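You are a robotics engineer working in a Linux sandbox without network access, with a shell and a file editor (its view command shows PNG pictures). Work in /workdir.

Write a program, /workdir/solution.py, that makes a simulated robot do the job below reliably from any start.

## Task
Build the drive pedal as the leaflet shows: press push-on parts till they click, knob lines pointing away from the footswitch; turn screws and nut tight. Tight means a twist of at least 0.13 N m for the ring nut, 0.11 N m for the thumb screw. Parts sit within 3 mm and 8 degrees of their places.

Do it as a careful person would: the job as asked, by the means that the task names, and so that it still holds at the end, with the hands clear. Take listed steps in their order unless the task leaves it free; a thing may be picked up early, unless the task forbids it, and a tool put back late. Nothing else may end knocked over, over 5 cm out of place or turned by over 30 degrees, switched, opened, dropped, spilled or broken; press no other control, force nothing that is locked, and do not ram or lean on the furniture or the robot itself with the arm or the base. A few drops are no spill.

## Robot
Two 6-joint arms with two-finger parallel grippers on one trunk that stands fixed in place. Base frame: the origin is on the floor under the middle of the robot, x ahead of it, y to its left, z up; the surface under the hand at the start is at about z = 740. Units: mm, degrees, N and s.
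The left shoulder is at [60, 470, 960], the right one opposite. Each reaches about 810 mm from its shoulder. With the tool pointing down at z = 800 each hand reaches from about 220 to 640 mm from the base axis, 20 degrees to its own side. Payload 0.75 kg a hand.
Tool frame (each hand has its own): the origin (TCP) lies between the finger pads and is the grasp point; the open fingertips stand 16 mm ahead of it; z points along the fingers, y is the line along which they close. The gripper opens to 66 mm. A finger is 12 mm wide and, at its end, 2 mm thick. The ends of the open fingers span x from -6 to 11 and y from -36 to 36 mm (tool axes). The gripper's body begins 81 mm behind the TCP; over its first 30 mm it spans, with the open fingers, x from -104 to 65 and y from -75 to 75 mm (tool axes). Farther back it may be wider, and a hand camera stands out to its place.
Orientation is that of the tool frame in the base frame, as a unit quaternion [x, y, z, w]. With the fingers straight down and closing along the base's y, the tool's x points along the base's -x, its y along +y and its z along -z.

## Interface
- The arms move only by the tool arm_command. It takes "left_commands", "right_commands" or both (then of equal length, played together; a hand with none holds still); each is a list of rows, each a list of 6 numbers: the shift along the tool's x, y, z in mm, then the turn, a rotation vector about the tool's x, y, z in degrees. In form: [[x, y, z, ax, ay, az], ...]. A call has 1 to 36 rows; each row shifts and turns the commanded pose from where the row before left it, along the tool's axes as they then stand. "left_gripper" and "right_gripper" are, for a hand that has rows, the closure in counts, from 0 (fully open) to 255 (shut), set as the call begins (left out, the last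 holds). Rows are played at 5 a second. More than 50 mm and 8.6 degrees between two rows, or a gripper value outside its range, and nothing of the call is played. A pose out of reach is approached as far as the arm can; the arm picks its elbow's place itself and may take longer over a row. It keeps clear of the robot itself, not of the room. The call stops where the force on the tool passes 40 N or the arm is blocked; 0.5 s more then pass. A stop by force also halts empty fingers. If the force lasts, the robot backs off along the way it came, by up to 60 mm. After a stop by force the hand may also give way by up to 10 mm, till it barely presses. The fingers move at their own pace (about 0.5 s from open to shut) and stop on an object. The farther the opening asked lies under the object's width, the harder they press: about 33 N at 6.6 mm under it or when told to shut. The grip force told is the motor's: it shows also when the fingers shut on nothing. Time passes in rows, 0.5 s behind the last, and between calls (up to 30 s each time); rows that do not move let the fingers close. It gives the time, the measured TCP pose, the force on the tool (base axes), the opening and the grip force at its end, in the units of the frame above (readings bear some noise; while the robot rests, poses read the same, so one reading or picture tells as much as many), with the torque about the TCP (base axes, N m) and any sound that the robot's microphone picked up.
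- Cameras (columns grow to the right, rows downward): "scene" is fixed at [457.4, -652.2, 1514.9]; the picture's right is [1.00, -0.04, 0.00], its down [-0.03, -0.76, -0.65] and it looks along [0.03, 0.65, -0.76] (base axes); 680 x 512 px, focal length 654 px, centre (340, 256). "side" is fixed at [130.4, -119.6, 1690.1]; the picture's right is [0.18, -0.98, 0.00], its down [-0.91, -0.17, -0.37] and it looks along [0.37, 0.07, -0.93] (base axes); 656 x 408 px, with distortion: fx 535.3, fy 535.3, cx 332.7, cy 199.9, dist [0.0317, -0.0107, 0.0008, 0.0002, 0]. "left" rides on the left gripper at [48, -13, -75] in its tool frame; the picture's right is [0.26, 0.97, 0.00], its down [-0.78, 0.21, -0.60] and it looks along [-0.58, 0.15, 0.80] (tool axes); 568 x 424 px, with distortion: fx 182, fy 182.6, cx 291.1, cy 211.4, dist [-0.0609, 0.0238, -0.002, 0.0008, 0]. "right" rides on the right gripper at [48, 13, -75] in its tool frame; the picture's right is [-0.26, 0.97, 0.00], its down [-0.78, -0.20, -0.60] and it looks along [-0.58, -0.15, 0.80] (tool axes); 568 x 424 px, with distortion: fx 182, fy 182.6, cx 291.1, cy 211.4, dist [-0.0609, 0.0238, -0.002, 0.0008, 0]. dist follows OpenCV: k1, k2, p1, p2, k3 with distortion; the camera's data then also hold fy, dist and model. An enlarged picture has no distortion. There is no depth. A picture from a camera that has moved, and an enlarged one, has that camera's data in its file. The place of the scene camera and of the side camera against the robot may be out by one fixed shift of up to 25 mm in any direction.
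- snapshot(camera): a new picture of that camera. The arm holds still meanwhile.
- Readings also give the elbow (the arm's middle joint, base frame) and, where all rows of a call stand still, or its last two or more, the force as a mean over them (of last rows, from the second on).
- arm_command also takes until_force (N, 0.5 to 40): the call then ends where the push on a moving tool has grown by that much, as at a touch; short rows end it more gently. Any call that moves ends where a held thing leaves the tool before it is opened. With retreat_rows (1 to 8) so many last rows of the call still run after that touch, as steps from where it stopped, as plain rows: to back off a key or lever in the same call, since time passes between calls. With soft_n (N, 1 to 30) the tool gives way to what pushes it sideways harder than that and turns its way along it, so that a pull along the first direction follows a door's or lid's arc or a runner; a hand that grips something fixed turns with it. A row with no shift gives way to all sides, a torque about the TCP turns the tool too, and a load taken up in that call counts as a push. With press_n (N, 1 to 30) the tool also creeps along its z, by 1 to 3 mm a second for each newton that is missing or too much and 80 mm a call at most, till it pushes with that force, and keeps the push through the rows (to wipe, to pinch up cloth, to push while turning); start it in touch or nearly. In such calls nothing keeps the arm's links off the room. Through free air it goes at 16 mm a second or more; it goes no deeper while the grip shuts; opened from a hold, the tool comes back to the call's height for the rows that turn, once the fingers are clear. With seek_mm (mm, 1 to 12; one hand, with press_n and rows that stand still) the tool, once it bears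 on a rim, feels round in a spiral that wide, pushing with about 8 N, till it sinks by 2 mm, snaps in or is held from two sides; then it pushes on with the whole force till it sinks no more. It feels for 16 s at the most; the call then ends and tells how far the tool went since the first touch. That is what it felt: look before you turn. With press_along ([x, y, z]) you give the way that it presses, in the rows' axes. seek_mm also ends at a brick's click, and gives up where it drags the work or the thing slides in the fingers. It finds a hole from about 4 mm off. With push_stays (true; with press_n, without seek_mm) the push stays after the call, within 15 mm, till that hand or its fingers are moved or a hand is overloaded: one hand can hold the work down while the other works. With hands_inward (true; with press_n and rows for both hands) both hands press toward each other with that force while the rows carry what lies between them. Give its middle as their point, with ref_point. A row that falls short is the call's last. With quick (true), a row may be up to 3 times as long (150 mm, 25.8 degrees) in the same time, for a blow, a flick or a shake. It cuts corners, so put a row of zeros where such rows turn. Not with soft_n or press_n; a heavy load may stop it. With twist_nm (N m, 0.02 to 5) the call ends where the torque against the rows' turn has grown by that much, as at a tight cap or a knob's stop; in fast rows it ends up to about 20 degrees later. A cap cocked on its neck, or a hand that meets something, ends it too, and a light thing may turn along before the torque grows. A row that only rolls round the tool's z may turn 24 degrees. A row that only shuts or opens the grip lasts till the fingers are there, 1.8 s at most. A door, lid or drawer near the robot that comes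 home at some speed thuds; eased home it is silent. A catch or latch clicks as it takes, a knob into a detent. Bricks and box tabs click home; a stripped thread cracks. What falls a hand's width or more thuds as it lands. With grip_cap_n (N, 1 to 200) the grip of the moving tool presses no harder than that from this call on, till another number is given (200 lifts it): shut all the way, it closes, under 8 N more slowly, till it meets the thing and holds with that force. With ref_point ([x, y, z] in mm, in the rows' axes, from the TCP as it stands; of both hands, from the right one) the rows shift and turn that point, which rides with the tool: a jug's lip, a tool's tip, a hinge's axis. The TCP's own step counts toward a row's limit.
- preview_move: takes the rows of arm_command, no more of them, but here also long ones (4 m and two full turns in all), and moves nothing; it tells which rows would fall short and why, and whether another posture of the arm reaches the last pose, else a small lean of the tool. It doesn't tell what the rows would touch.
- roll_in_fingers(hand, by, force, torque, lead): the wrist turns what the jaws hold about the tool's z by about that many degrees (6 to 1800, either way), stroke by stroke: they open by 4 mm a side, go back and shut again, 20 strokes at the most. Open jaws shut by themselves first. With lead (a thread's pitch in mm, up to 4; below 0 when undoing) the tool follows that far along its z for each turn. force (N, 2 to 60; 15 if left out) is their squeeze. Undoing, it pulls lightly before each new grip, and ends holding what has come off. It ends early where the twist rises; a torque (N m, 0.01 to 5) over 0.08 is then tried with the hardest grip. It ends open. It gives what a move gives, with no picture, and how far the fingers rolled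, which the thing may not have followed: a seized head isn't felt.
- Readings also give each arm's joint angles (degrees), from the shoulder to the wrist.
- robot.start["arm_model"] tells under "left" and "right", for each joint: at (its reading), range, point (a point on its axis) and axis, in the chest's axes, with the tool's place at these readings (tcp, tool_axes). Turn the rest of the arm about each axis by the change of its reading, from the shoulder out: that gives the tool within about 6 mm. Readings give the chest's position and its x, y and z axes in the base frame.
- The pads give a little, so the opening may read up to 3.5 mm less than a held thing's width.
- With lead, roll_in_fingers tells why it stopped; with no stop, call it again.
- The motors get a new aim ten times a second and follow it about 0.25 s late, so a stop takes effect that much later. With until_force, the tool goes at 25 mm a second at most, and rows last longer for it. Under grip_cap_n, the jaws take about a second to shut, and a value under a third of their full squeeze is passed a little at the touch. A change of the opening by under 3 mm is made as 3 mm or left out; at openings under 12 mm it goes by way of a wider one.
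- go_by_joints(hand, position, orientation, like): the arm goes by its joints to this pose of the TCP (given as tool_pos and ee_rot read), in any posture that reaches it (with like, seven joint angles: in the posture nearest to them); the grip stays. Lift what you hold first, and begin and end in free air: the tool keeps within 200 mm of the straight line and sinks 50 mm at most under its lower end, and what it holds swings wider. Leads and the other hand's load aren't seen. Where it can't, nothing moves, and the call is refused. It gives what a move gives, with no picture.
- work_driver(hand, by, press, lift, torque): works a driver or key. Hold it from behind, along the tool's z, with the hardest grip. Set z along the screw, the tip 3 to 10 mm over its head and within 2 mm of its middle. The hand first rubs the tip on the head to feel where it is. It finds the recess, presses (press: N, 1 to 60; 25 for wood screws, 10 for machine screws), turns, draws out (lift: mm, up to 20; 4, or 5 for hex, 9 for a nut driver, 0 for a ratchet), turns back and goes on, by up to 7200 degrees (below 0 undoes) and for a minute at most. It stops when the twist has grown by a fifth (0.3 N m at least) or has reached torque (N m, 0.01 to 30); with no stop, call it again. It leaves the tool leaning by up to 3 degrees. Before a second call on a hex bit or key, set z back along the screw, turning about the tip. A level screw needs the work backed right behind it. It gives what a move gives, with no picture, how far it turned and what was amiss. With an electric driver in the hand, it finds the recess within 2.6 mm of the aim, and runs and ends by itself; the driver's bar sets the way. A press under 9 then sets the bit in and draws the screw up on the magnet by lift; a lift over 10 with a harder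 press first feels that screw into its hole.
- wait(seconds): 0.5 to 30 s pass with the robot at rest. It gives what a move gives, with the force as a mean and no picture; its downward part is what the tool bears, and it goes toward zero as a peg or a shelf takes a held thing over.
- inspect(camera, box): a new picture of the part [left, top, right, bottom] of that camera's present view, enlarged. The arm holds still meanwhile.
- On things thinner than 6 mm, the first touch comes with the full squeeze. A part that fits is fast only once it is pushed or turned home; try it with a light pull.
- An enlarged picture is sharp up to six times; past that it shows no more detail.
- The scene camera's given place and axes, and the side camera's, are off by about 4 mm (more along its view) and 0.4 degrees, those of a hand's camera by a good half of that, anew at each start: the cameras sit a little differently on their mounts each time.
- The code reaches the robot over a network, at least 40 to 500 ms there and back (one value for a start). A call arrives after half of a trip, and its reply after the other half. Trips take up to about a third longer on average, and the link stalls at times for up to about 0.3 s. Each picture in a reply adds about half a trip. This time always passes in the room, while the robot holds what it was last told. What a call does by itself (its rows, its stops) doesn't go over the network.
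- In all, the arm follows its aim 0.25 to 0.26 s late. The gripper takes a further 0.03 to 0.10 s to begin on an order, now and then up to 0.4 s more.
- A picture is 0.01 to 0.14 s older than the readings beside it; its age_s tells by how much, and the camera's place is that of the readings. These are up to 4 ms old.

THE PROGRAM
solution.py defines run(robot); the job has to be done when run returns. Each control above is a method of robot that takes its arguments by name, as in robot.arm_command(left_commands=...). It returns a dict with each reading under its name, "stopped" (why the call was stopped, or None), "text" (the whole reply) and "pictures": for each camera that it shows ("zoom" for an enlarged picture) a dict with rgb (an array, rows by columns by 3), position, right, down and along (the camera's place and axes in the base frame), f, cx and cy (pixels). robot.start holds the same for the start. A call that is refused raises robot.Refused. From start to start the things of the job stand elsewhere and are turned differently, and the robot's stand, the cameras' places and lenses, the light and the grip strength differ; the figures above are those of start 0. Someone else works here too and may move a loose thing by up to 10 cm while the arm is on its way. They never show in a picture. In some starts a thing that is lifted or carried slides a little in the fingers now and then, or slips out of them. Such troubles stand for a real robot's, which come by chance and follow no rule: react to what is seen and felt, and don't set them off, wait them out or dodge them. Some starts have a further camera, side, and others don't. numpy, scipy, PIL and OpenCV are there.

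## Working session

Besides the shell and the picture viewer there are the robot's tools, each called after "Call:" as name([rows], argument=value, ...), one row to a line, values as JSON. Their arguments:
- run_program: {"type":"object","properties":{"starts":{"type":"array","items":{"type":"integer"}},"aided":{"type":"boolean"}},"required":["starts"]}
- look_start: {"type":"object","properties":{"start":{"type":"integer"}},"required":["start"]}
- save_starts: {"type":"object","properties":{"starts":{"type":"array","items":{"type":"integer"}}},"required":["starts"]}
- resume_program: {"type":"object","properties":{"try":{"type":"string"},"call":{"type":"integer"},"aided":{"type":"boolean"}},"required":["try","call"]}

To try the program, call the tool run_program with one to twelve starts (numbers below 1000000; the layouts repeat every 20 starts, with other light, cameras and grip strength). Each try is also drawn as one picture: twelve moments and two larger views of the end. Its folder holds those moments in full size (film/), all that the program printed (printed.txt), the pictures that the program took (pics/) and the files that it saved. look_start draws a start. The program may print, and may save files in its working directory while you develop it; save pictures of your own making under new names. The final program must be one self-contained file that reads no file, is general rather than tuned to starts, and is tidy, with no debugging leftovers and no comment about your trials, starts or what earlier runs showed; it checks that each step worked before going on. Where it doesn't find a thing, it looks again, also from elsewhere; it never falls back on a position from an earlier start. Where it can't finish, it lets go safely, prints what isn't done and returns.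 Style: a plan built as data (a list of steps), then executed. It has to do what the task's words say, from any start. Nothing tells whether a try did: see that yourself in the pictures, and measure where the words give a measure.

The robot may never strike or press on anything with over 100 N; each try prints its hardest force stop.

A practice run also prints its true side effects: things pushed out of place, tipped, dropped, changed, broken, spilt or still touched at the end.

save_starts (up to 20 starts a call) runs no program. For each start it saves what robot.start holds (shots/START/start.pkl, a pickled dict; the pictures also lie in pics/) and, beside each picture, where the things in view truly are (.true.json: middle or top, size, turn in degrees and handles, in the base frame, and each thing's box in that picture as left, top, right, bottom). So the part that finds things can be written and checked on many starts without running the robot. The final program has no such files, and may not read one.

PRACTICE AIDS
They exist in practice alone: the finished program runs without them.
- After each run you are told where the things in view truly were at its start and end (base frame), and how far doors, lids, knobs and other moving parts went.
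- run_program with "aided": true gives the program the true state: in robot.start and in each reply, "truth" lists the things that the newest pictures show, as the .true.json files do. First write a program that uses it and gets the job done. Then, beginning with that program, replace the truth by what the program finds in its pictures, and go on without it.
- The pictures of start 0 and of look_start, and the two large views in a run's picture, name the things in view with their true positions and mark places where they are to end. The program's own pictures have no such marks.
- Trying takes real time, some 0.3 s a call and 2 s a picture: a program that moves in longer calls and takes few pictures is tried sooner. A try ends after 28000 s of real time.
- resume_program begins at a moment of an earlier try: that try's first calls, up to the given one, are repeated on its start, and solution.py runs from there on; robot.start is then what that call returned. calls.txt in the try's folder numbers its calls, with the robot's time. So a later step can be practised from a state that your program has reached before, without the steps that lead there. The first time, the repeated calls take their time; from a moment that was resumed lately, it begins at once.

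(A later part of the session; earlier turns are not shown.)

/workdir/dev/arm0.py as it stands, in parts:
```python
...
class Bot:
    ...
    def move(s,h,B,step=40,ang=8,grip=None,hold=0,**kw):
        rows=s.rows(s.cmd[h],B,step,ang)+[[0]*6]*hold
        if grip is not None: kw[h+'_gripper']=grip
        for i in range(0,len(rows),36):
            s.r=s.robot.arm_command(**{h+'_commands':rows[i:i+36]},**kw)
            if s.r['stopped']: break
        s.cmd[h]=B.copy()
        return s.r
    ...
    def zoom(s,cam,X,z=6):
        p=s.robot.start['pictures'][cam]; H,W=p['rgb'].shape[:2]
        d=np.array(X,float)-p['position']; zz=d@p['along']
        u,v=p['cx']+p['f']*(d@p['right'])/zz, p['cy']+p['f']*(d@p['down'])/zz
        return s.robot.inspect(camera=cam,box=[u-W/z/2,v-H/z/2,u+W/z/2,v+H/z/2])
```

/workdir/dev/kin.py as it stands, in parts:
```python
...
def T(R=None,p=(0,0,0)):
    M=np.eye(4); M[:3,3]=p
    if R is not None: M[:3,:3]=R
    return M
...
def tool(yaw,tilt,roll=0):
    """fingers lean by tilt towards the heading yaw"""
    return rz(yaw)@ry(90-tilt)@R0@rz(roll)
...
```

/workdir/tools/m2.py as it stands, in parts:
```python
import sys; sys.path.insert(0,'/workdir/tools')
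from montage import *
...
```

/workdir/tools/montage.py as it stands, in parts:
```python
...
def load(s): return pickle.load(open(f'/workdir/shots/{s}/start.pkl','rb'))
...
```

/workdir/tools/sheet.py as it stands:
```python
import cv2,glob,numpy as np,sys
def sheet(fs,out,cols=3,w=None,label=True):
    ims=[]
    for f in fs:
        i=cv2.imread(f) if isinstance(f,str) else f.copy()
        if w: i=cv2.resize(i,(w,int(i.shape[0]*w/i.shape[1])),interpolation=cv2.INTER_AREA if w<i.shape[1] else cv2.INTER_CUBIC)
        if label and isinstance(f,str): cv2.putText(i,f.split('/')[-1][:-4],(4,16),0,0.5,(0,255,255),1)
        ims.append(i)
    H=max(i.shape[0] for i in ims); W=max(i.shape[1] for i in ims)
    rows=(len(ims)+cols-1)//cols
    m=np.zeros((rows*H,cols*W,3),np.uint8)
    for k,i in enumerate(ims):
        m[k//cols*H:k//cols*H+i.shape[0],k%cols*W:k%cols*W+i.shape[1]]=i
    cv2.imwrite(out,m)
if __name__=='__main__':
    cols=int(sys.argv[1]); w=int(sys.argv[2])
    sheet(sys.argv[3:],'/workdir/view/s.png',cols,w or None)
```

View /workdir/view/s.png

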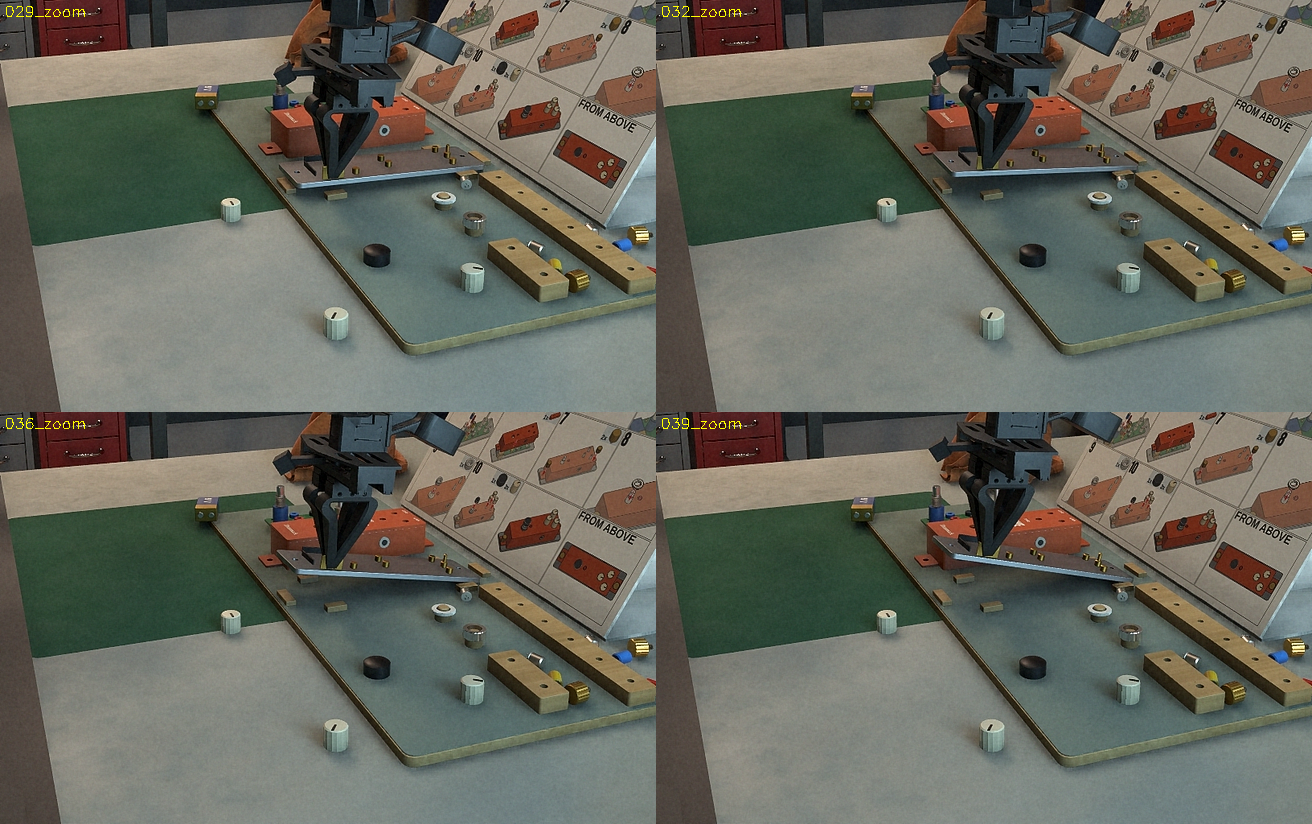

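```bash
cd /workdir
cat > solution.py <<'E'
import sys,time; sys.path.insert(0,'/workdir/dev')
from arm0 import *
def run(robot):
    t0=time.time(); print(t0)
    b=Bot(robot)
    b.move('left',T(tool(0,0),(200,420,1100)))
    b.move('right',T(tool(0,0),(200,-420,1100)))
    print(time.time()-t0)
    for cam in ('scene','side'):
        robot.snapshot(camera=cam)
        for X in [(470,-45,755),(580,-45,755),(490,126,775),(570,126,775),(480,40,770),(580,40,770),(570,-150,755),(590,-280,755)]:
            try: b.zoom(cam,X,5)
            except robot.Refused as e: print(e)
    print(time.time()-t0)
E
```

```text
(no output)
```

Call:
run_program(starts=[0,1,8,12])

```text
start 0: the program ran to its end; ended at 12 s after 20 calls; force stops 0; side effects: none; picture: runs/006_start0/film.png
truly, at the start (base frame, mm): block battery middle [395.0, 115.0, 753.0], turned -48.0 degrees; circuit board middle [530.0, 126.0, 781.0], turned -90.0 degrees; pedal shell middle [530.0, 40.0, 766.0], turned -90.0 degrees; nylon washer middle [545.0, -150.0, 758.0], turned -90.0 degrees; transistor middle [543.0, -234.0, 753.0], turned -134.0 degrees; transistor middle [674.0, -281.0, 745.0], turned -11.0 degrees; transistor middle [559.0, -126.0, 753.0], turned 75.0 degrees; blue capacitor middle [533.0, -165.0, 754.0], turned -156.0 degrees; yellow capacitor middle [615.0, -282.0, 766.0], turned -90.0 degrees; red lamp middle [585.0, -308.0, 753.0], turned 54.0 degrees; ring nut middle [545.0, -205.0, 761.0], turned -90.0 degrees; footswitch cap middle [402.0, -141.0, 751.0], turned 76.0 degrees; pointer knob middle [509.0, -202.0, 757.0], turned -177.0 degrees; pointer knob middle [424.0, -260.0, 757.0], turned 173.0 degrees; pointer knob middle [465.0,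 -331.0, 757.0], turned -53.0 degrees; thumb screw middle [587.0, -228.0, 757.0], turned 124.0 degrees
truly, at the end (base frame, mm): block battery middle [395.0, 115.0, 753.0], turned -48.0 degrees; circuit board middle [530.0, 126.0, 781.0], turned -90.0 degrees; pedal shell middle [530.0, 40.0, 766.0], turned -90.0 degrees; nylon washer middle [545.0, -150.0, 758.0], turned -90.0 degrees; transistor middle [543.0, -234.0, 753.0], turned -134.0 degrees; transistor middle [674.0, -281.0, 745.0], turned -11.0 degrees; transistor middle [559.0, -126.0, 753.0], turned 75.0 degrees; blue capacitor middle [533.0, -165.0, 754.0], turned -156.0 degrees; yellow capacitor middle [615.0, -282.0, 766.0], turned -90.0 degrees; red lamp middle [585.0, -308.0, 753.0], turned 54.0 degrees; ring nut middle [545.0, -205.0, 761.0], turned -90.0 degrees; footswitch cap middle [402.0, -141.0, 751.0], turned 76.0 degrees; pointer knob middle [509.0, -202.0, 757.0], turned -177.0 degrees; pointer knob middle [424.0, -260.0, 757.0], turned 173.0 degrees; pointer knob middle [465.0, -331.0, 757.0], turned -53.0 degrees; thumb screw middle [587.0, -228.0, 757.0], turned 124.0 degrees
1798443617.8616378
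2.996640682220459
21.31621217727661

start 1: the program ran to its end; ended at 12 s after 20 calls; force stops 0; side effects: none; picture: runs/006_start1/film.png
truly, at the start (base frame, mm): block battery middle [441.0, 226.0, 756.0], turned -165.0 degrees; circuit board middle [530.0, 126.0, 781.0], turned -90.0 degrees; pedal shell middle [530.0, 40.0, 766.0], turned -90.0 degrees; nylon washer middle [545.0, -150.0, 758.0], turned -90.0 degrees; transistor middle [578.0, -147.0, 753.0], turned 141.0 degrees; transistor middle [592.0, -201.0, 753.0], turned -177.0 degrees; transistor middle [654.0, -156.0, 744.0], turned -17.0 degrees; blue capacitor middle [533.0, -132.0, 754.0], turned 88.0 degrees; yellow capacitor middle [578.0, -326.0, 754.0], turned 162.0 degrees; red lamp middle [615.0, -320.0, 770.0], turned -90.0 degrees; ring nut middle [545.0, -205.0, 761.0], turned -90.0 degrees; footswitch cap middle [378.0, -184.0, 746.0], turned -115.0 degrees; pointer knob middle [346.0, -136.0, 748.0], turned 153.0 degrees; pointer knob middle [367.0, -350.0, 748.0], turned -81.0 degrees; pointer knob middle [327.0, -280.0, 748.0], turned -158.0 degrees; thumb screw middle [640.0, -253.0, 757.0], turned 116.0 degrees
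truly, at the end (base frame, mm): block battery middle [441.0, 226.0, 756.0], turned -165.0 degrees; circuit board middle [530.0, 126.0, 781.0], turned -90.0 degrees; pedal shell middle [530.0, 40.0, 766.0], turned -90.0 degrees; nylon washer middle [545.0, -150.0, 758.0], turned -90.0 degrees; transistor middle [578.0, -147.0, 753.0], turned 141.0 degrees; transistor middle [592.0, -201.0, 753.0], turned -177.0 degrees; transistor middle [654.0, -156.0, 744.0], turned -17.0 degrees; blue capacitor middle [533.0, -132.0, 754.0], turned 88.0 degrees; yellow capacitor middle [578.0, -326.0, 754.0], turned 162.0 degrees; red lamp middle [615.0, -320.0, 770.0], turned -90.0 degrees; ring nut middle [545.0, -205.0, 761.0], turned -90.0 degrees; footswitch cap middle [378.0, -184.0, 746.0], turned -115.0 degrees; pointer knob middle [346.0, -136.0, 748.0], turned 153.0 degrees; pointer knob middle [367.0, -350.0, 748.0], turned -81.0 degrees; pointer knob middle [327.0, -280.0, 748.0], turned -158.0 degrees; thumb screw middle [640.0, -253.0, 757.0], turned 116.0 degrees
1798443618.204924
3.2312324047088623
20.039185285568237

start 8: the program ran to its end; ended at 12 s after 20 calls; force stops 0; side effects: none; picture: runs/006_start8/film.png
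truly, at the start (base frame, mm): block battery middle [396.0, 172.0, 753.0], turned 139.0 degrees; circuit board middle [530.0, 126.0, 781.0], turned -90.0 degrees; pedal shell middle [530.0, 40.0, 766.0], turned -90.0 degrees; nylon washer middle [545.0, -150.0, 758.0], turned -90.0 degrees; transistor middle [534.0, -136.0, 753.0], turned 86.0 degrees; transistor middle [578.0, -145.0, 753.0], turned 116.0 degrees; transistor middle [641.0, -267.0, 753.0], turned 55.0 degrees; blue capacitor middle [664.0, -139.0, 745.0], turned -2.0 degrees; yellow capacitor middle [659.0, -298.0, 745.0], turned 2.0 degrees; red lamp middle [585.0, -314.0, 753.0], turned -130.0 degrees; ring nut middle [545.0, -205.0, 761.0], turned -90.0 degrees; footswitch cap middle [409.0, -193.0, 751.0], turned 82.0 degrees; pointer knob middle [323.0, -199.0, 748.0], turned 147.0 degrees; pointer knob middle [428.0, -333.0, 757.0], turned -51.0 degrees; pointer knob middle [367.0, -247.0, 748.0], turned 136.0 degrees; thumb screw middle [664.0, -219.0, 748.0], turned 32.0 degrees
truly, at the end (base frame, mm): block battery middle [396.0, 172.0, 753.0], turned 139.0 degrees; circuit board middle [530.0, 126.0, 781.0], turned -90.0 degrees; pedal shell middle [530.0, 40.0, 766.0], turned -90.0 degrees; nylon washer middle [545.0, -150.0, 758.0], turned -90.0 degrees; transistor middle [534.0, -136.0, 753.0], turned 86.0 degrees; transistor middle [578.0, -145.0, 753.0], turned 116.0 degrees; transistor middle [641.0, -267.0, 753.0], turned 55.0 degrees; blue capacitor middle [664.0, -139.0, 745.0], turned -2.0 degrees; yellow capacitor middle [659.0, -298.0, 745.0], turned 2.0 degrees; red lamp middle [585.0, -314.0, 753.0], turned -130.0 degrees; ring nut middle [545.0, -205.0, 761.0],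 turned -90.0 degrees; footswitch cap middle [409.0, -193.0, 751.0], turned 82.0 degrees; pointer knob middle [323.0, -199.0, 748.0], turned 147.0 degrees; pointer knob middle [428.0, -333.0, 757.0], turned -51.0 degrees; pointer knob middle [367.0, -247.0, 748.0], turned 136.0 degrees; thumb screw middle [664.0, -219.0, 748.0], turned 32.0 degrees
1798443618.0350502
3.407182455062866
20.089778423309326

start 12: the program ran to its end; ended at 18 s after 20 calls; force stops 0; side effects: none; picture: runs/006_start12/film.png
truly, at the start (base frame, mm): block battery middle [397.0, 193.0, 752.0], turned 78.0 degrees; circuit board middle [530.0, 126.0, 781.0], turned -90.0 degrees; pedal shell middle [530.0, 40.0, 766.0], turned -90.0 degrees; nylon washer middle [545.0, -150.0, 758.0], turned -90.0 degrees; transistor middle [538.0, -176.0, 754.0], turned -56.0 degrees; transistor middle [575.0, -226.0, 754.0], turned 80.0 degrees; transistor middle [534.0, -135.0, 754.0], turned -138.0 degrees; blue capacitor middle [545.0, -233.0, 754.0], turned 155.0 degrees; yellow capacitor middle [638.0, -293.0, 754.0], turned 129.0 degrees; red lamp middle [573.0, -303.0, 753.0], turned 53.0 degrees; ring nut middle [545.0, -205.0, 761.0], turned -90.0 degrees; footswitch cap middle [359.0, -178.0, 746.0], turned -31.0 degrees; pointer knob middle [432.0, -158.0, 757.0], turned -106.0 degrees; pointer knob middle [299.0, -300.0, 748.0], turned 48.0 degrees; pointer knob middle [481.0, -241.0, 757.0], turned -38.0 degrees; thumb screw middle [643.0, -161.0, 757.0], turned 68.0 degrees
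truly, at the end (base frame, mm): block battery middle [397.0, 193.0, 752.0], turned 78.0 degrees; circuit board middle [530.0, 126.0, 781.0], turned -90.0 degrees; pedal shell middle [530.0, 40.0, 766.0], turned -90.0 degrees; nylon washer middle [545.0, -150.0, 758.0], turned -90.0 degrees; transistor middle [538.0, -176.0, 754.0], turned -56.0 degrees; transistor middle [575.0, -226.0, 754.0], turned 80.0 degrees; transistor middle [534.0, -135.0, 754.0], turned -138.0 degrees; blue capacitor middle [545.0, -233.0, 754.0], turned 155.0 degrees; yellow capacitor middle [638.0, -293.0, 754.0], turned 129.0 degrees; red lamp middle [573.0, -303.0, 753.0], turned 53.0 degrees; ring nut middle [545.0, -205.0, 761.0], turned -90.0 degrees; footswitch cap middle [359.0, -178.0, 746.0], turned -31.0 degrees; pointer knob middle [432.0, -158.0, 757.0], turned -106.0 degrees; pointer knob middle [299.0, -300.0, 748.0], turned 48.0 degrees; pointer knob middle [481.0, -241.0, 757.0], turned -38.0 degrees; thumb screw middle [643.0, -161.0, 757.0], turned 68.0 degrees
1798443618.351367
3.612993001937866
24.48202919960022
```

```bash
cd /workdir; ls runs; cat runs/00[6-9]*/printed.txt
```

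```text
002_start6
003_start5
004_start5
005_start5
006_start0
006_start1
006_start12
006_start8
1798443617.8616378
2.996640682220459
21.31621217727661
1798443618.204924
3.2312324047088623
20.039185285568237
1798443618.351367
3.612993001937866
24.48202919960022
1798443618.0350502
3.407182455062866
20.089778423309326
```

```bash
cd /workdir && ls runs/006_start0/pics/*.png | head -30 | tr '\n' ' '; python3 tools/sheet.py 3 0 runs/006_start0/pics/00[4-9]_zoom.png
```

```text
runs/006_start0/pics/000_left.png runs/006_start0/pics/000_right.png runs/006_start0/pics/000_scene.png runs/006_start0/pics/000_side.png runs/006_start0/pics/003_scene.png runs/006_start0/pics/004_zoom.png runs/006_start0/pics/005_zoom.png runs/006_start0/pics/006_zoom.png runs/006_start0/pics/007_zoom.png runs/006_start0/pics/008_zoom.png runs/006_start0/pics/009_zoom.png runs/006_start0/pics/010_zoom.png runs/006_start0/pics/011_zoom.png runs/006_start0/pics/012_side.png runs/006_start0/pics/013_zoom.png runs/006_start0/pics/014_zoom.png runs/006_start0/pics/015_zoom.png runs/006_start0/pics/017_zoom.png runs/006_start0/pics/018_zoom.png runs/006_start0/pics/019_zoom.png runs/006_start0/pics/020_zoom.png runs/006_start0/pics/021_zoom.png 
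```

View /workdir/view/s.png

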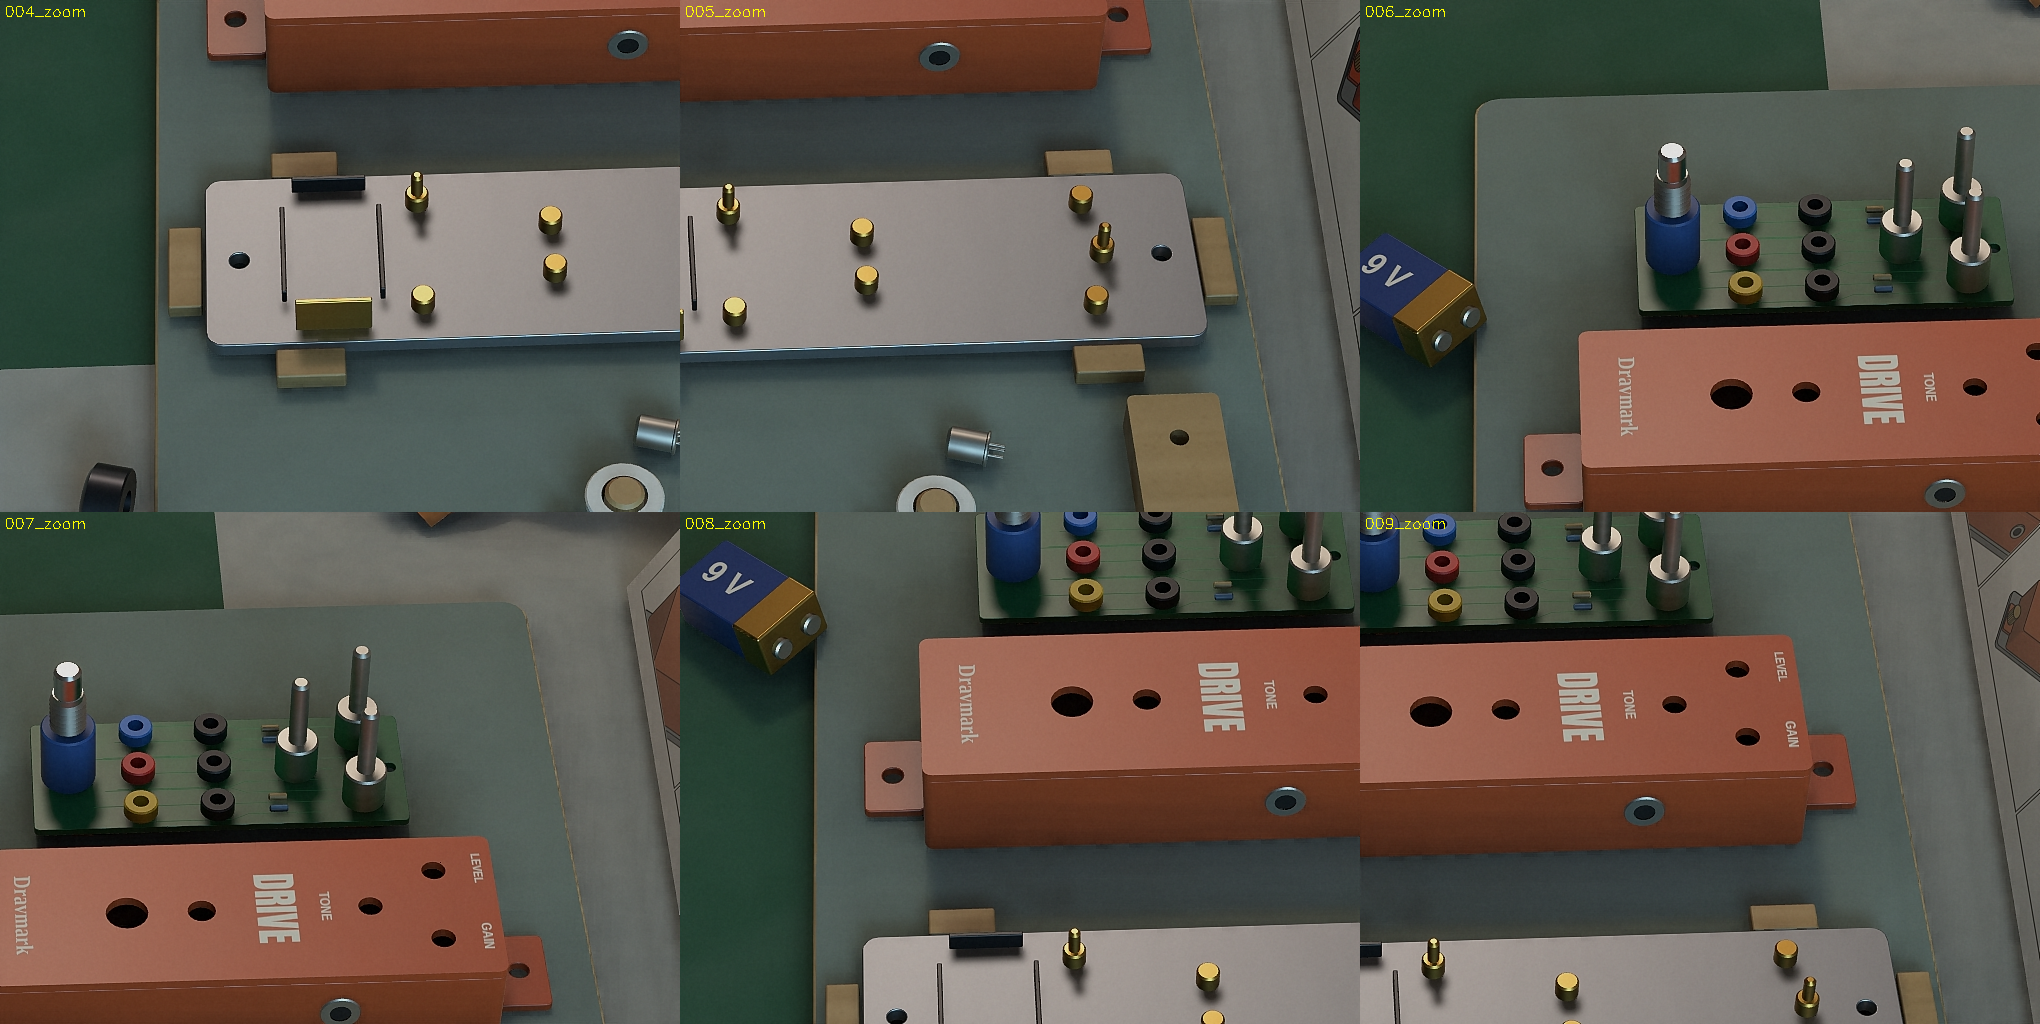

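```bash
cd /workdir && cat > tools/tri.py <<'E'
import json,numpy as np
from scipy.optimize import least_squares
from scipy.spatial.transform import Rotation as Rot
def cam(f): 
    d=json.load(open(f)); return d
A={1:dict(hn=(288,109),A=(227,268),B=(394,237),C=(287,399),D=(367,396),ct0=(187,129),ct1=(193,196),w0=(227,139),w1=(360,133),v0=(236,230),v1=(373,224),e0=(404,139),e1=(413,205)),
2:dict(E=(890,265),F=(985,254),G=(1071,256),hf=(991,366)),
3:dict(fs=(1749,74),ye=(1666,277),re=(1744,273),bl=(1821,269),k0=(1693,362),k1=(1772,358),k2=(1851,353)),
4:dict(p1=(379,593),p0=(337,673),p2=(474,667),bh=(383,819)),
5:dict(big=(1068,732),lamp=(1086,811)),6:dict(tone=(1726,649),gain=(1676,733),level=(1815,726),tab=(1753,930))}
B={4:dict(hn=(239,260),A=(423,294),B=(417,176),C=(555,263),D=(551,215),ct0=(296,301),ct1=(372,298),w0=(284,293),w1=(282,208),v0=(382,290),v1=(379,205),e0=(292,179),e1=(365,177)),
5:dict(E=(1097,294),F=(1105,227),G=(1081,194),hf=(1161,253)),
7:dict(fs=(68,670),bl=(136,726),re=(138,763),ye=(141,801),k2=(211,724),k1=(214,761),k0=(218,799),p1=(301,683),p2=(362,651),p0=(371,712),bh=(391,767)),
8:dict(big=(1072,702),lamp=(1147,699),tone=(1315,695)),9:dict(gain=(1747,737),level=(1737,669),tab=(1823,769))}
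obs=[]
for ci,(S,run) in enumerate(((A,'003_start5'),(B,'006_start0'))):
    for k,d in S.items():
        c=cam(f'runs/{run}/pics/{k:03d}_zoom.json')
        for n,(u,v) in d.items(): obs.append((ci,c,n,u%680,v%512))
names=list(dict.fromkeys(o[2] for o in obs))
def res(x):
    P=x[12:].reshape(-1,3); r=[]
    for ci,c,n,u,v in obs:
        R=np.array([c['right'],c['down'],c['along']])@Rot.from_rotvec(x[6*ci+3:6*ci+6]/1000).as_matrix()
        q=R@(P[names.index(n)]-c['position']-x[6*ci:6*ci+3])
        r+=[c['cx']+c['f']*q[0]/q[2]-u,c['cy']+c['f']*q[1]/q[2]-v]
    g=lambda n:P[names.index(n)]
    r+=list(x[:12]/np.tile([25,25,25,7,7,7],2)*.3)
    r+=[5*(g(n)[2]-783) for n in('big','lamp','tone','gain','level')]+[5*(g(n)[1]-40) for n in('big','lamp','tone')]+[5*((g('hn')[0]+g('hf')[0])/2-530)]
    return r
s=least_squares(res,np.r_[np.zeros(12),np.tile([530,0,760],len(names))])
print(np.round(s.x[:12],1),np.std(s.fun))
for n,p in zip(names,s.x[12:].reshape(-1,3)): print(n,np.round(p-[530,0,749],1),end='; ')
E
python3 tools/tri.py
```

```text
[-1.1 -3.  -6.5 -3.3 10.8 -9.4 -3.  -8.9 -4.1  1.8  3.   0.3] 0.23551731996778558
hn [-90.3 -60.5   6.9]; A [-37.1 -79.7  12.5]; B [-37.1 -41.6  20.4]; C [  1.9 -69.7  12.7]; D [  2.2 -51.8  12.8]; ct0 [-74.  -86.2  19.6]; ct1 [-52.3 -86.5  20.5]; w0 [-77.5 -76.5  11.3]; w1 [-77.3 -44.7  11.4]; v0 [-49.  -76.7  11.5]; v1 [-48.6 -44.8  11.7]; e0 [-74.  -34.6  12.3]; e1 [-52.4 -35.1  13.3]; E [ 68.3 -80.   13.3]; F [ 72.1 -60.8  20.7]; G [ 68.3 -41.7  12.8]; hf [ 90.3 -60.8   7.3]; fs [-49.  125.8  57.3]; ye [-25.9 108.5  15.1]; re [-26.  126.7  14.9]; bl [-25.8 144.6  15.1]; k0 [ -0.8 108.5  15.2]; k1 [ -0.9 126.6  15. ]; k2 [ -0.8 144.6  15.2]; p1 [ 26.3 126.4  48.5]; p0 [ 47.3 111.5  49.1]; p2 [ 47.3 140.9  48.7]; bh [ 57.9 126.2  10.7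]; big [-34.1  40.   34. ]; lamp [-10.9  40.   34. ]; tone [41.2 40.  34. ]; gain [62.1 25.4 34. ]; level [62.3 54.7 34. ]; tab [90.6 40.   2.8]; 
```

```bash
cd /workdir && cat >> tools/tri.py <<'E'
print()
def bp(ci,k,u,v,z):
    c=cam(f"runs/{('003_start5','006_start0')[ci]}/pics/{k:03d}_zoom.json"); x=s.x
    R=np.array([c['right'],c['down'],c['along']])@Rot.from_rotvec(x[6*ci+3:6*ci+6]/1000).as_matrix()
    o=c['position']+x[6*ci:6*ci+3]; d=R.T@[(u%680-c['cx'])/c['f'],(v%512-c['cy'])/c['f'],1]
    return np.round((o+d*(749+z-o[2])/d[2]-[530,-60.5,749])[:2],1)
for n,ci,k,z,pts in [('plate',1,4,7,[(206,260),(550,171),(550,338)]),('plate',1,5,7,[(1196,255)]),('jig',1,4,4,[(169,229),(201,312),(277,350),(346,377),(272,154)]),('jig',1,5,4,[(1194,218),(1237,296),(1074,346),(1144,374)]),
 ('mat',1,4,0,[(157,400)]),('mat',1,5,0,[(1250,300)]),('mat',1,7,0,[(300,606)]),('rack',1,5,12,[(1127,396),(1218,393),(1179,437)]),('rack',0,7,12,[(457,1382),(271,1392),(84,1402),(528,1326),(533,1436)]),('rack',0,8,12,[(1191,1293),(1001,1304),(811,1314),(742,1263),(730,1375),(912,1028),(1197,1062),(838,1078)]),('mat',0,8,0,[(745,1250),(1000,1465)]),
 ('board',1,7,10,[(31,722),(35,830),(409,820),(396,716)]),('shell',1,8,34,[(919,640),(922,775)]),('shell',1,9,34,[(1791,636),(1813,769)]),('tab',1,8,2.5,[(866,742),(865,813)]),('washer',0,7,12,[(352,1110)]),('nut',0,7,12,[(97,1122)])]:
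    print(n,[tuple(bp(ci,k,u,v,z).tolist()) for u,v in pts])
E
python3 tools/tri.py | tail -17
```

```text
plate [(-100.1, 0.5), (3.7, 30.6), (-1.0, -32.3)]
plate [(100.6, -1.1)]
jig [(-111.1, 15.1), (-101.8, -16.5), (-80.0, -31.2), (-60.4, -41.7), (-79.9, 43.2)]
jig [(102.7, 15.5), (111.1, -14.6), (61.1, -31.0), (80.1, -41.9)]
mat [(-114.8, -44.7)]
mat [(115.7, -13.1)]
mat [(36.1, 280.8)]
rack [(72.6, -55.3), (98.6, -55.3), (85.4, -70.1)]
rack [(85.3, -70.8), (85.1, -109.0), (85.0, -147.2), (72.7, -55.4), (99.1, -55.9)]
rack [(84.9, -185.6), (85.0, -224.0), (84.8, -262.3), (71.6, -278.0), (97.9, -276.6), (14.0, -249.9), (27.1, -187.8), (26.2, -264.2)]
mat [(60.4, -281.4), (114.7, -223.3)]
board [(-60.7, 213.9), (-60.9, 162.3), (61.5, 162.2), (62.3, 212.0)]
shell [(-80.8, 129.1), (-80.9, 71.5)]
shell [(80.9, 129.0), (80.7, 71.8)]
tab [(-98.7, 115.6), (-99.2, 85.2)]
washer [(14.4, -90.6)]
nut [(14.0, -146.2)]
```

```bash
cd /workdir && cat > dev/geom.py <<'E'
import numpy as np
import cv2
from scipy.spatial.transform import Rotation

# ---------------------------------------------------------------- geometry (mm, degrees)

DEG = np.pi / 180
EX, EY, EZ = np.eye(3)


def turn(vector):
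    return cv2.Rodrigues(np.asarray(vector, float) * DEG)[0]


def turn_vector(rotation):
    return Rotation.from_matrix(rotation).as_rotvec() / DEG


def rx(angle):
    return turn(EX * angle)


def ry(angle):
    return turn(EY * angle)


def rz(angle):
    return turn(EZ * angle)


def frame(position=(0, 0, 0), rotation=None):
    pose = np.eye(4)
    pose[:3, 3] = position
    if rotation is not None:
        pose[:3, :3] = rotation
    return pose


def inverse(pose):
    return frame(-pose[:3, :3].T @ pose[:3, 3], pose[:3, :3].T)


def apply(pose, points):
    return np.asarray(points, float) @ pose[:3, :3].T + pose[:3, 3]


def shifted(pose, shift):
    return frame(pose[:3, 3] + shift, pose[:3, :3])


def nudged(pose, step):
    """The pose after a small shift and turn about its own origin, both in the outer axes."""
    return frame(pose[:3, 3] + step[:3], turn(step[3:]) @ pose[:3, :3])


def difference(pose, other):
    return np.r_[pose[:3, 3] - other[:3, 3], turn_vector(pose[:3, :3] @ other[:3, :3].T)]


def norm(vector):
    return float(np.linalg.norm(vector))


def unit(vector):
    return np.asarray(vector, float) / (np.linalg.norm(vector, axis=-1, keepdims=True) + 1e-12)


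def wrap(angle, period=360):
    return (angle + period / 2) % period - period / 2


def heading(vector):
    return np.arctan2(vector[1], vector[0]) / DEG


def along(angle):
    return np.array([np.cos(angle * DEG), np.sin(angle * DEG), 0])


def angle_between(a, b):
    return np.arccos(np.clip(unit(a) @ unit(b), -1, 1)) / DEG


def aligning(a, b):
    """The shortest rotation that takes direction a to direction b."""
    axis = np.cross(a, b)
    if norm(axis) < 1e-9:
        axis = np.cross(a, [0.3, 0.5, 0.8])
    return turn(unit(axis) * angle_between(a, b))
E
cat > dev/shape.py <<'E'
from geom import *


class Shape:
    """A rigid thing as the edges that a camera sees of it and the solids that hide other edges."""

    def __init__(self):
        self.points, self.tangents = np.zeros((0, 3)), np.zeros((0, 3))
        self.mantles = np.zeros((0, 5))
        self.rods, self.blocks = np.zeros((0, 5)), np.zeros((0, 6))
        self.tags, self.mtags, self.tag = [], [], ''  # DEV

    def edge(self, points, tangents):
        self.points = np.vstack([self.points, points])
        self.tangents = np.vstack([self.tangents, np.broadcast_to(tangents, points.shape)])
        self.tags += [self.tag] * len(points)  # DEV
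        return self

    def line(self, a, b, spacing=2.0):
        a, b = np.array(a, float), np.array(b, float)
        count = max(2, int(norm(b - a) / spacing))
        return self.edge(a + np.outer((np.arange(count) + 0.5) / count, b - a), unit(b - a))

    def circle(self, x, y, z, radius):
        self.tag = f'circle {x},{y},{z},{radius}'  # DEV
        angles = np.linspace(0, 2 * np.pi, int(np.clip(radius * 6, 14, 44)), endpoint=False)
        c, s = np.cos(angles), np.sin(angles)
        return self.edge(np.c_[x + radius * c, y + radius * s, z + 0 * c], np.c_[-s, c, 0 * c])

    def rod(self, x, y, radius, low, high, bevel=0.0, foot=True, top=True):
        """An upright cylinder with a bevelled top."""
        count = max(2, int((high - low - bevel) / 1.2))
        levels = low + (np.arange(count) + 0.5) / count * (high - low - bevel)
        self.mantles = np.vstack([self.mantles] + [[x, y, z, radius, side] for z in levels for side in (1, -1)])
        self.mtags += [f'mantle {x},{y},{low}-{high},{radius}'] * (2 * count)  # DEV
        self.rods = np.vstack([self.rods, [x, y, radius, low, high - bevel]])
        if foot:
            self.circle(x, y, low, radius)
        if top:
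            self.circle(x, y, high - bevel, radius)
        if top and bevel:
            self.circle(x, y, high, radius - bevel)
            self.rods = np.vstack([self.rods, [x, y, radius - bevel, low, high]])
        return self

    def block(self, x0, x1, y0, y1, low, high, corner=0.0, foot=True, spacing=2.0):
        """A box whose upright edges are rounded."""
        self.blocks = np.vstack([self.blocks, [x0, y0, low, x1, y1, high]])
        for z in (low, high) if foot else (high,):
            for y in (y0, y1) if x1 - x0 > 3 else ():
                self.tag = f'line y={y} z={z} x{x0}'  # DEV
                self.line((x0 + corner, y, z), (x1 - corner, y, z), spacing)
            for x in (x0, x1) if y1 - y0 > 3 else ():
                self.tag = f'line x={x} z={z} y{y0}'  # DEV
                self.line((x, y0 + corner, z), (x, y1 - corner, z), spacing)
        return self

    def outline(self, eye):
        """Edge points and their directions, with the cylinders' sides as seen from the eye."""
        towards = eye[:2] - self.mantles[:, :2]
        distance = np.linalg.norm(towards, axis=1) + 1e-9
        radius, side = self.mantles[:, 3], self.mantles[:, 4]
        angle = np.arctan2(towards[:, 1], towards[:, 0]) + side * np.arccos(np.minimum(radius / distance, 1))
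        sides = self.mantles[:, :3] + np.c_[radius * np.cos(angle), radius * np.sin(angle), 0 * angle]
        return np.vstack([self.points, sides]), np.vstack([self.tangents, np.tile(EZ, (len(sides), 1))])

    def hides(self, points, eye, grow=-0.15):
        """Which of the points lie behind one of the solids."""
        ray = eye - points
        ray = np.where(np.abs(ray) < 1e-9, 1e-9, ray)
        hidden = np.zeros(len(points), bool)
        if len(self.blocks):
            a = (self.blocks[None, :, :3] - grow - points[:, None]) / ray[:, None]
            b = (self.blocks[None, :, 3:] + grow - points[:, None]) / ray[:, None]
            enter, leave = np.minimum(a, b).max(2), np.maximum(a, b).min(2)
            hidden |= (np.maximum(enter, 0) < np.minimum(leave, 1)).any(1)
        if len(self.rods):
            x, y = points[:, :1] - self.rods[:, 0], points[:, 1:2] - self.rods[:, 1]
            flat = (ray[:, :2] ** 2).sum(1, keepdims=True)
            middle = -(x * ray[:, :1] + y * ray[:, 1:2]) / flat
            square = middle ** 2 - (x * x + y * y - (self.rods[:, 2] + grow) ** 2) / flat
            half = np.sqrt(np.maximum(square, 0))
            a = (self.rods[:, 3] - grow - points[:, 2:]) / ray[:, 2:]
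            b = (self.rods[:, 4] + grow - points[:, 2:]) / ray[:, 2:]
            enter = np.maximum(np.maximum(middle - half, np.minimum(a, b)), 0)
            leave = np.minimum(np.minimum(middle + half, np.maximum(a, b)), 1)
            hidden |= (enter < leave).any(1)
        return hidden
E
cat > dev/models.py <<'E'
from shape import *

RACK_HOLES = [(85, -70 - 38 * i) for i in range(6)]
SCREW_HOLES = [(15, -203), (15, -249)]


def mat_shape():
    s = Shape().block(-115, 115, -280, 280, -8.7, 0, 10, spacing=4)
    for sign in (-1, 1):
        s.block(sign * 106 - 5, sign * 106 + 5, -15, 15, 0, 4, 1)
        for side in (-1, 1):
            s.block(sign * 70 - 10, sign * 70 + 10, side * 37 - 5, side * 37 + 5, 0, 4, 1)
    s.block(72, 98, -275, -55, 0, 12, 2, spacing=3).block(2, 28, -264, -188, 0, 12, 2, spacing=3)
    for x, y in RACK_HOLES + SCREW_HOLES:
        s.circle(x, y, 12, 2.7)
    return s


def plate_shape():
    s = Shape().block(-100, 100, -31, 31, 0, 7, 5)
    for x in (-90, 90):
        s.circle(x, 0, 7, 2.9)
    for x, y in [(-37, -19), (-37, 19), (2, -9), (2, 9), (68, -19), (68, 19), (72, 0)]:
        s.rod(x, y, 3.2, 7, 13, 0.5)
    for x, y in [(-37, 19), (72, 0)]:
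        s.rod(x, y, 1.8, 13, 20.5, 0.6, foot=False)
    for x in (-77.3, -48.7):
        s.block(x - 0.6, x + 0.6, -16, 16, 7, 11.5)
    return s.block(-74, -52, -26.3, -25.1, 7, 20).block(-74, -52, 25.1, 26.3, 7, 13)


def board_shape():
    s = Shape().block(-61, 61, -25, 25, 0, 2, 2)
    for x in (-26, -1):
        for y in (-18, 0, 18):
            s.rod(x, y, 5.2, 2, 7, 0.4).circle(x, y, 7, 2.4)
    s.circle(57, 0, 2, 2.1).circle(-52, 19, 2, 2.1)
    s.rod(-49, 0, 8.5, 2, 25, 0.8).rod(-49, 0, 5.5, 25, 38, 0.5).rod(-49, 0, 4, 38, 49, 0.8, foot=False)
    for x, y in [(26, 0), (47, -15), (47, 15)]:
        s.rod(x, y, 6.3, 2, 17, 0.8).rod(x, y, 2.9, 17, 41, 0.8, foot=False)
    return s


def shell_shape():
    s = Shape().block(-81, 81, -29, 29, 0, 34, 4)
    for sign in (-1, 1):
        s.block(sign * 90 - 9, sign * 90 + 9, -15, 15, 0, 2.5, 2).circle(sign * 90, 0, 2.5, 3.2)
    s.circle(-34, 0, 34, 6.3).circle(-11, 0, 34, 4.2)
    for x, y in [(41, 0), (62, -15), (62, 15)]:
        s.circle(x, y, 34, 3.6)
    return s
E
cat > dev/vis.py <<'E'
from shape import *


class View:
    """An undistorted picture and the pose of its camera."""

    def __init__(self, picture, pose=None):
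        self.rgb = picture['rgb']
        self.height, self.width = self.rgb.shape[:2]
        self.focal = np.array([picture['f'], picture.get('fy', picture['f'])], float)
        self.centre = np.array([picture['cx'], picture['cy']], float) - 0.5
        u, _, v = np.linalg.svd(np.array([picture['right'], picture['down'], picture['along']], float).T)
        self.told = frame(picture['position'], u @ v)
        self.pose = self.told if pose is None else pose
        self.levels = {}

    def project(self, points):
        local = apply(inverse(self.pose), points)
        return local[..., :2] / np.maximum(local[..., 2:], 1e-3) * self.focal + self.centre

    def rays(self, pixels):
        flat = (np.asarray(pixels, float) - self.centre) / self.focal
        return np.concatenate([flat, np.ones_like(flat[..., :1])], -1) @ self.pose[:3, :3].T

    def on_level(self, pixels, z):
        rays = self.rays(pixels)
        return self.pose[:3, 3] + rays * (z - self.pose[2, 3]) / rays[..., 2:]

    def inside(self, pixels, margin=4):
        return ((pixels > margin) & (pixels < np.array([self.width, self.height]) - 1 - margin)).all(-1)

    def smooth(self, blur):
        if blur not in self.levels:
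            self.levels[blur] = cv2.GaussianBlur(np.sqrt(self.rgb.astype(np.float32) + 6) * 16, (0, 0), blur)
        return self.levels[blur]

    def sample(self, pixels, blur):
        pixels = pixels.astype(np.float32)
        return cv2.remap(self.smooth(blur), pixels[..., 0], pixels[..., 1], cv2.INTER_LINEAR,
                         borderMode=cv2.BORDER_REPLICATE)


def visible_edges(view, shape, pose, others=(), veils=()):
    """The shape's edge points that this view shows, with their directions, in the shape's axes."""
    eye = apply(inverse(pose), view.pose[:3, 3])
    points, tangents = shape.outline(eye)
    keep = np.flatnonzero(view.inside(view.project(apply(pose, points))))
    keep = keep[~shape.hides(points[keep], eye)]
    for things, grow in ((others, -0.15), (veils, 1.0)):
        for other, other_pose in things:
            if other is not shape or other_pose is not pose:
                back = inverse(other_pose)
                keep = keep[~other.hides(apply(back @ pose, points[keep]), apply(back, view.pose[:3, 3]), grow)]
    view.keep = keep  # DEV
    return points[keep], tangents[keep]


def image_normals(view, points, tangents):
    pixels = view.project(points)
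    run = unit(view.project(points + 0.1 * tangents) - pixels)
    return pixels, np.c_[-run[:, 1], run[:, 0]]


def edge_candidates(view, pixels, normals, reach):
    """Along each normal, the places and strengths of the clearest edges."""
    stride = max(1.0, reach / 12)
    blur = 0.7 if stride < 1.3 else round(0.6 * stride * 2) / 2
    count = int(reach / stride) + 2
    steps = np.arange(-count, count + 1) * stride
    line = pixels[:, None] + steps[None, :, None] * normals[:, None]
    aside = np.c_[normals[:, 1], -normals[:, 0]][:, None] * 1.5 * stride
    rows = [view.sample(line + k * aside, blur) for k in (-1, 0, 1)]
    profile = sum(rows) / 3
    slope = np.linalg.norm(profile[:, 2:] - profile[:, :-2], axis=2)
    cross = np.linalg.norm(rows[2] - rows[0], axis=2)[:, 2:-2] / 1.5
    before, here, after = slope[:, :-2], slope[:, 1:-1], slope[:, 2:]
    peak = (here > before) & (here >= after) & (cross < 0.7 * here) & view.inside(line[:, 2:-2], 1)
    places = steps[2:-2] + stride * 0.5 * (before - after) / np.minimum(before - 2 * here + after, -1e-6)
    strength = np.where(peak, here, 0)
    best = np.argsort(-strength, axis=1)[:, :5]
    strength = np.take_along_axis(strength, best, 1)
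    return np.take_along_axis(places, best, 1), strength ** 2 / (strength ** 2 + 14.0 ** 2)


def edge_slopes(view, points, normals, pivot):
    """How each point moves along its image normal when it is shifted, or turned about the pivot."""
    local = apply(inverse(view.pose), points)
    scaled = normals * view.focal / local[:, 2:]
    shift = np.c_[scaled, -(scaled * local[:, :2]).sum(1) / local[:, 2]] @ view.pose[:3, :3].T
    return np.c_[shift, np.cross(points - pivot, shift) * DEG]


def match(offsets, places, strengths, sigma):
    """The likeliest edge for each point, as its distance and a weight."""
    gaps = places - offsets[:, None]
    likely = strengths * np.exp(-0.5 * (gaps / sigma) ** 2)
    best = likely.argmax(1)[:, None]
    top = np.take_along_axis(likely, best, 1)[:, 0]
    return np.take_along_axis(gaps, best, 1)[:, 0], top * top / (likely.sum(1) + 0.05) / (top + 0.05), top
E
cat > dev/dv.py <<'E'
from vis import *
import json,glob
def load(f):
    d=json.load(open(f[:-4]+'.json')); d['rgb']=cv2.imread(f)[...,::-1].copy(); return View(d)
def draw(view,things,scale=1,veils=(),col=(0,255,255)):
    im=cv2.resize(view.rgb[...,::-1],None,fx=scale,fy=scale,interpolation=cv2.INTER_CUBIC)
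    for s,P in things:
        p,t=visible_edges(view,s,P,things,veils)
        for u in (view.project(apply(P,p))+.5)*scale-.5:
            cv2.circle(im,(int(round(u[0])),int(round(u[1]))),0 if scale<2 else 1,col,-1)
    return im
E
cat > tools/geofit.py <<'E'
import sys; sys.path.insert(0,'/workdir/dev'); sys.path.insert(0,'/workdir/tools')
from dv import *
from models import *
from sheet import sheet
import pickle,os,collections
def things():
    M=frame((530,-60,749))
    return [(mat_shape(),M),(plate_shape(),M.copy()),(shell_shape(),M@frame((0,100,0))),(board_shape(),M@frame((0,186,8)))]
def groups():
    G={}
    for run in ['003_start5','006_start0','006_start1','006_start8','006_start12']:
        for f in sorted(glob.glob(f'/workdir/runs/{run}/pics/*zoom.png')):
            v=load(f); v.f=f; G.setdefault((run,tuple(np.round(v.told[:3,3],-1))),[]).append(v)
    return G
def coarse(vs,th):
    best=[]
    tot=0
    g=np.arange(-36,36.1,1.0); dx,dy=np.meshgrid(g,g); sc=np.zeros(dx.size)
    for v in vs:
        I=v.smooth(2.5); gx=cv2.Sobel(I,-1,1,0)/8; gy=cv2.Sobel(I,-1,0,1)/8
        for s,P in th:
            p,t=visible_edges(v,s,P,th); p=p[::4];t=t[::4]
            if len(p)==0: continue
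            u,n=image_normals(v,apply(P,p),t@P[:3,:3].T); z=apply(inverse(v.pose),apply(P,p))[:,2]
            U=(u[:,None]+np.c_[dx.ravel(),dy.ravel()][None]*(v.focal[0]/z)[:,None,None]).astype(np.float32)
            a=cv2.remap(gx,U[...,0],U[...,1],1)*n[:,0,None,None]+cv2.remap(gy,U[...,0],U[...,1],1)*n[:,1,None,None]
            a=np.linalg.norm(a,axis=2); sc+=(a/(a+3)).sum(0)
    k=sc.argmax(); d=-(vs[0].pose[:3,0]*dx.ravel()[k]+vs[0].pose[:3,1]*dy.ravel()[k])
    for v in vs: v.pose=shifted(v.pose,d)
def fit(vs,th,sched):
    piv=np.array([530,-20,760.])
    for reach in sched:
        L=[]
        for v in vs:
            for s,P in th:
                p,t=visible_edges(v,s,P,th)
                if len(p)==0: continue
                X=apply(P,p); u,n=image_normals(v,X,t@P[:3,:3].T)
                L.append((edge_slopes(v,X,n,piv),)+edge_candidates(v,u,n,reach))
        J,pl,st=[np.vstack(a) for a in zip(*L)]; x=np.zeros(6)
        for sg in np.geomspace(reach/2,max(reach/5,.8),6):
            g,w,top=match(J@x,pl,st,sg); x+=np.linalg.solve(J.T@(J*w[:,None])+np.eye(6)*1e-2,J.T@(w*g))
        C=frame(piv+x[:3],turn(x[3:]))@frame(-piv)
        for v in vs: v.pose=inverse(C)@v.pose
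    return top.mean()
if __name__=='__main__':
    th=things(); G=groups()
    cache=pickle.load(open('/tmp/geo.pkl','rb')) if os.path.exists('/tmp/geo.pkl') else {}
    for k,vs in G.items():
        if k in cache:
            for v in vs: v.pose=cache[k]
            q=fit(vs,th,[5,3])
        else:
            coarse(vs,th); q=fit(vs,th,[24,16,10,6,4,3])
        cache[k]=vs[0].pose; print(k[0],round(q,2),np.round(difference(vs[0].pose,vs[0].told),1))
    pickle.dump(cache,open('/tmp/geo.pkl','wb'))
    R=collections.defaultdict(list)
    for k,vs in G.items():
        for v in vs:
            for i,(s,P) in enumerate(th):
                p,t=visible_edges(v,s,P,th)
                if len(p)==0: continue
                tags=np.array(s.tags+s.mtags)[v.keep]
                X=apply(P,p); u,n=image_normals(v,X,t@P[:3,:3].T); J=edge_slopes(v,X,n,X)[:,:3]; pl,st=edge_candidates(v,u,n,6)
                for tg in set(tags):
                    m=tags==tg
                    if tg[0] in 'cm':
                        c=np.array([float(a) for a in tg.split()[1].split(',')[:2]]); out=unit(np.c_[p[m,:2]-c,0*p[m,0]])
                        R[i,tg].append((np.c_[J[m],(J[m]*out).sum(1)],pl[m],st[m]))
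                    else: R[i,tg].append((np.c_[J[m],0*J[m,0]],pl[m],st[m]))
    for (i,tg),L in sorted(R.items()):
        if str(i) not in sys.argv[1]: continue
        J,pl,st=[np.vstack(a) for a in zip(*L)]; x=np.zeros(4)
        for sg in np.geomspace(3,.8,20):
            g,w,top=match(J@x,pl,st,sg); x+=np.linalg.solve(J.T@(J*w[:,None])+np.eye(4)*3,J.T@(w*g))
        print(i,tg,len(J),'%.2f'%top.mean(),' '.join('%.2f'%a for a in x))
    vs=list(G.values())
    sheet([draw(v,th) for v in (vs[0][0],vs[0][2],vs[0][7],vs[1][1],vs[1][3],vs[3][7])],'/workdir/view/s.png',3)
E
time python3 tools/geofit.py x
```

```text
003_start5 0.42 [  0.3   0.3 -14.4   0.1  -0.2   0.7]
006_start0 0.56 [-3.5 -3.  -3.1 -0.4 -0.2 -0.1]
006_start0 0.53 [ -4.3  -2.9 -15.5   0.1   0.1  -0. ]
006_start1 0.54 [ 2.4  7.  -7.2 -0.3  0.1 -0. ]
006_start1 0.56 [ -2.2   5.9 -11.   -0.1   0.2   0. ]
006_start8 0.49 [ -3.1  -4.6 -14.5  -0.1   0.2   0.5]
006_start8 0.52 [ -8.8  -1.5 -14.2   0.2  -0.1  -0.1]
006_start12 0.52 [  3.8   4.7 -11.8  -0.3  -0.   -0.2]
006_start12 0.49 [  8.3   5.2 -11.2  -0.   -0.1   0.3]
real	0m19.503s
user	0m18.785s
sys	0m2.425s
```

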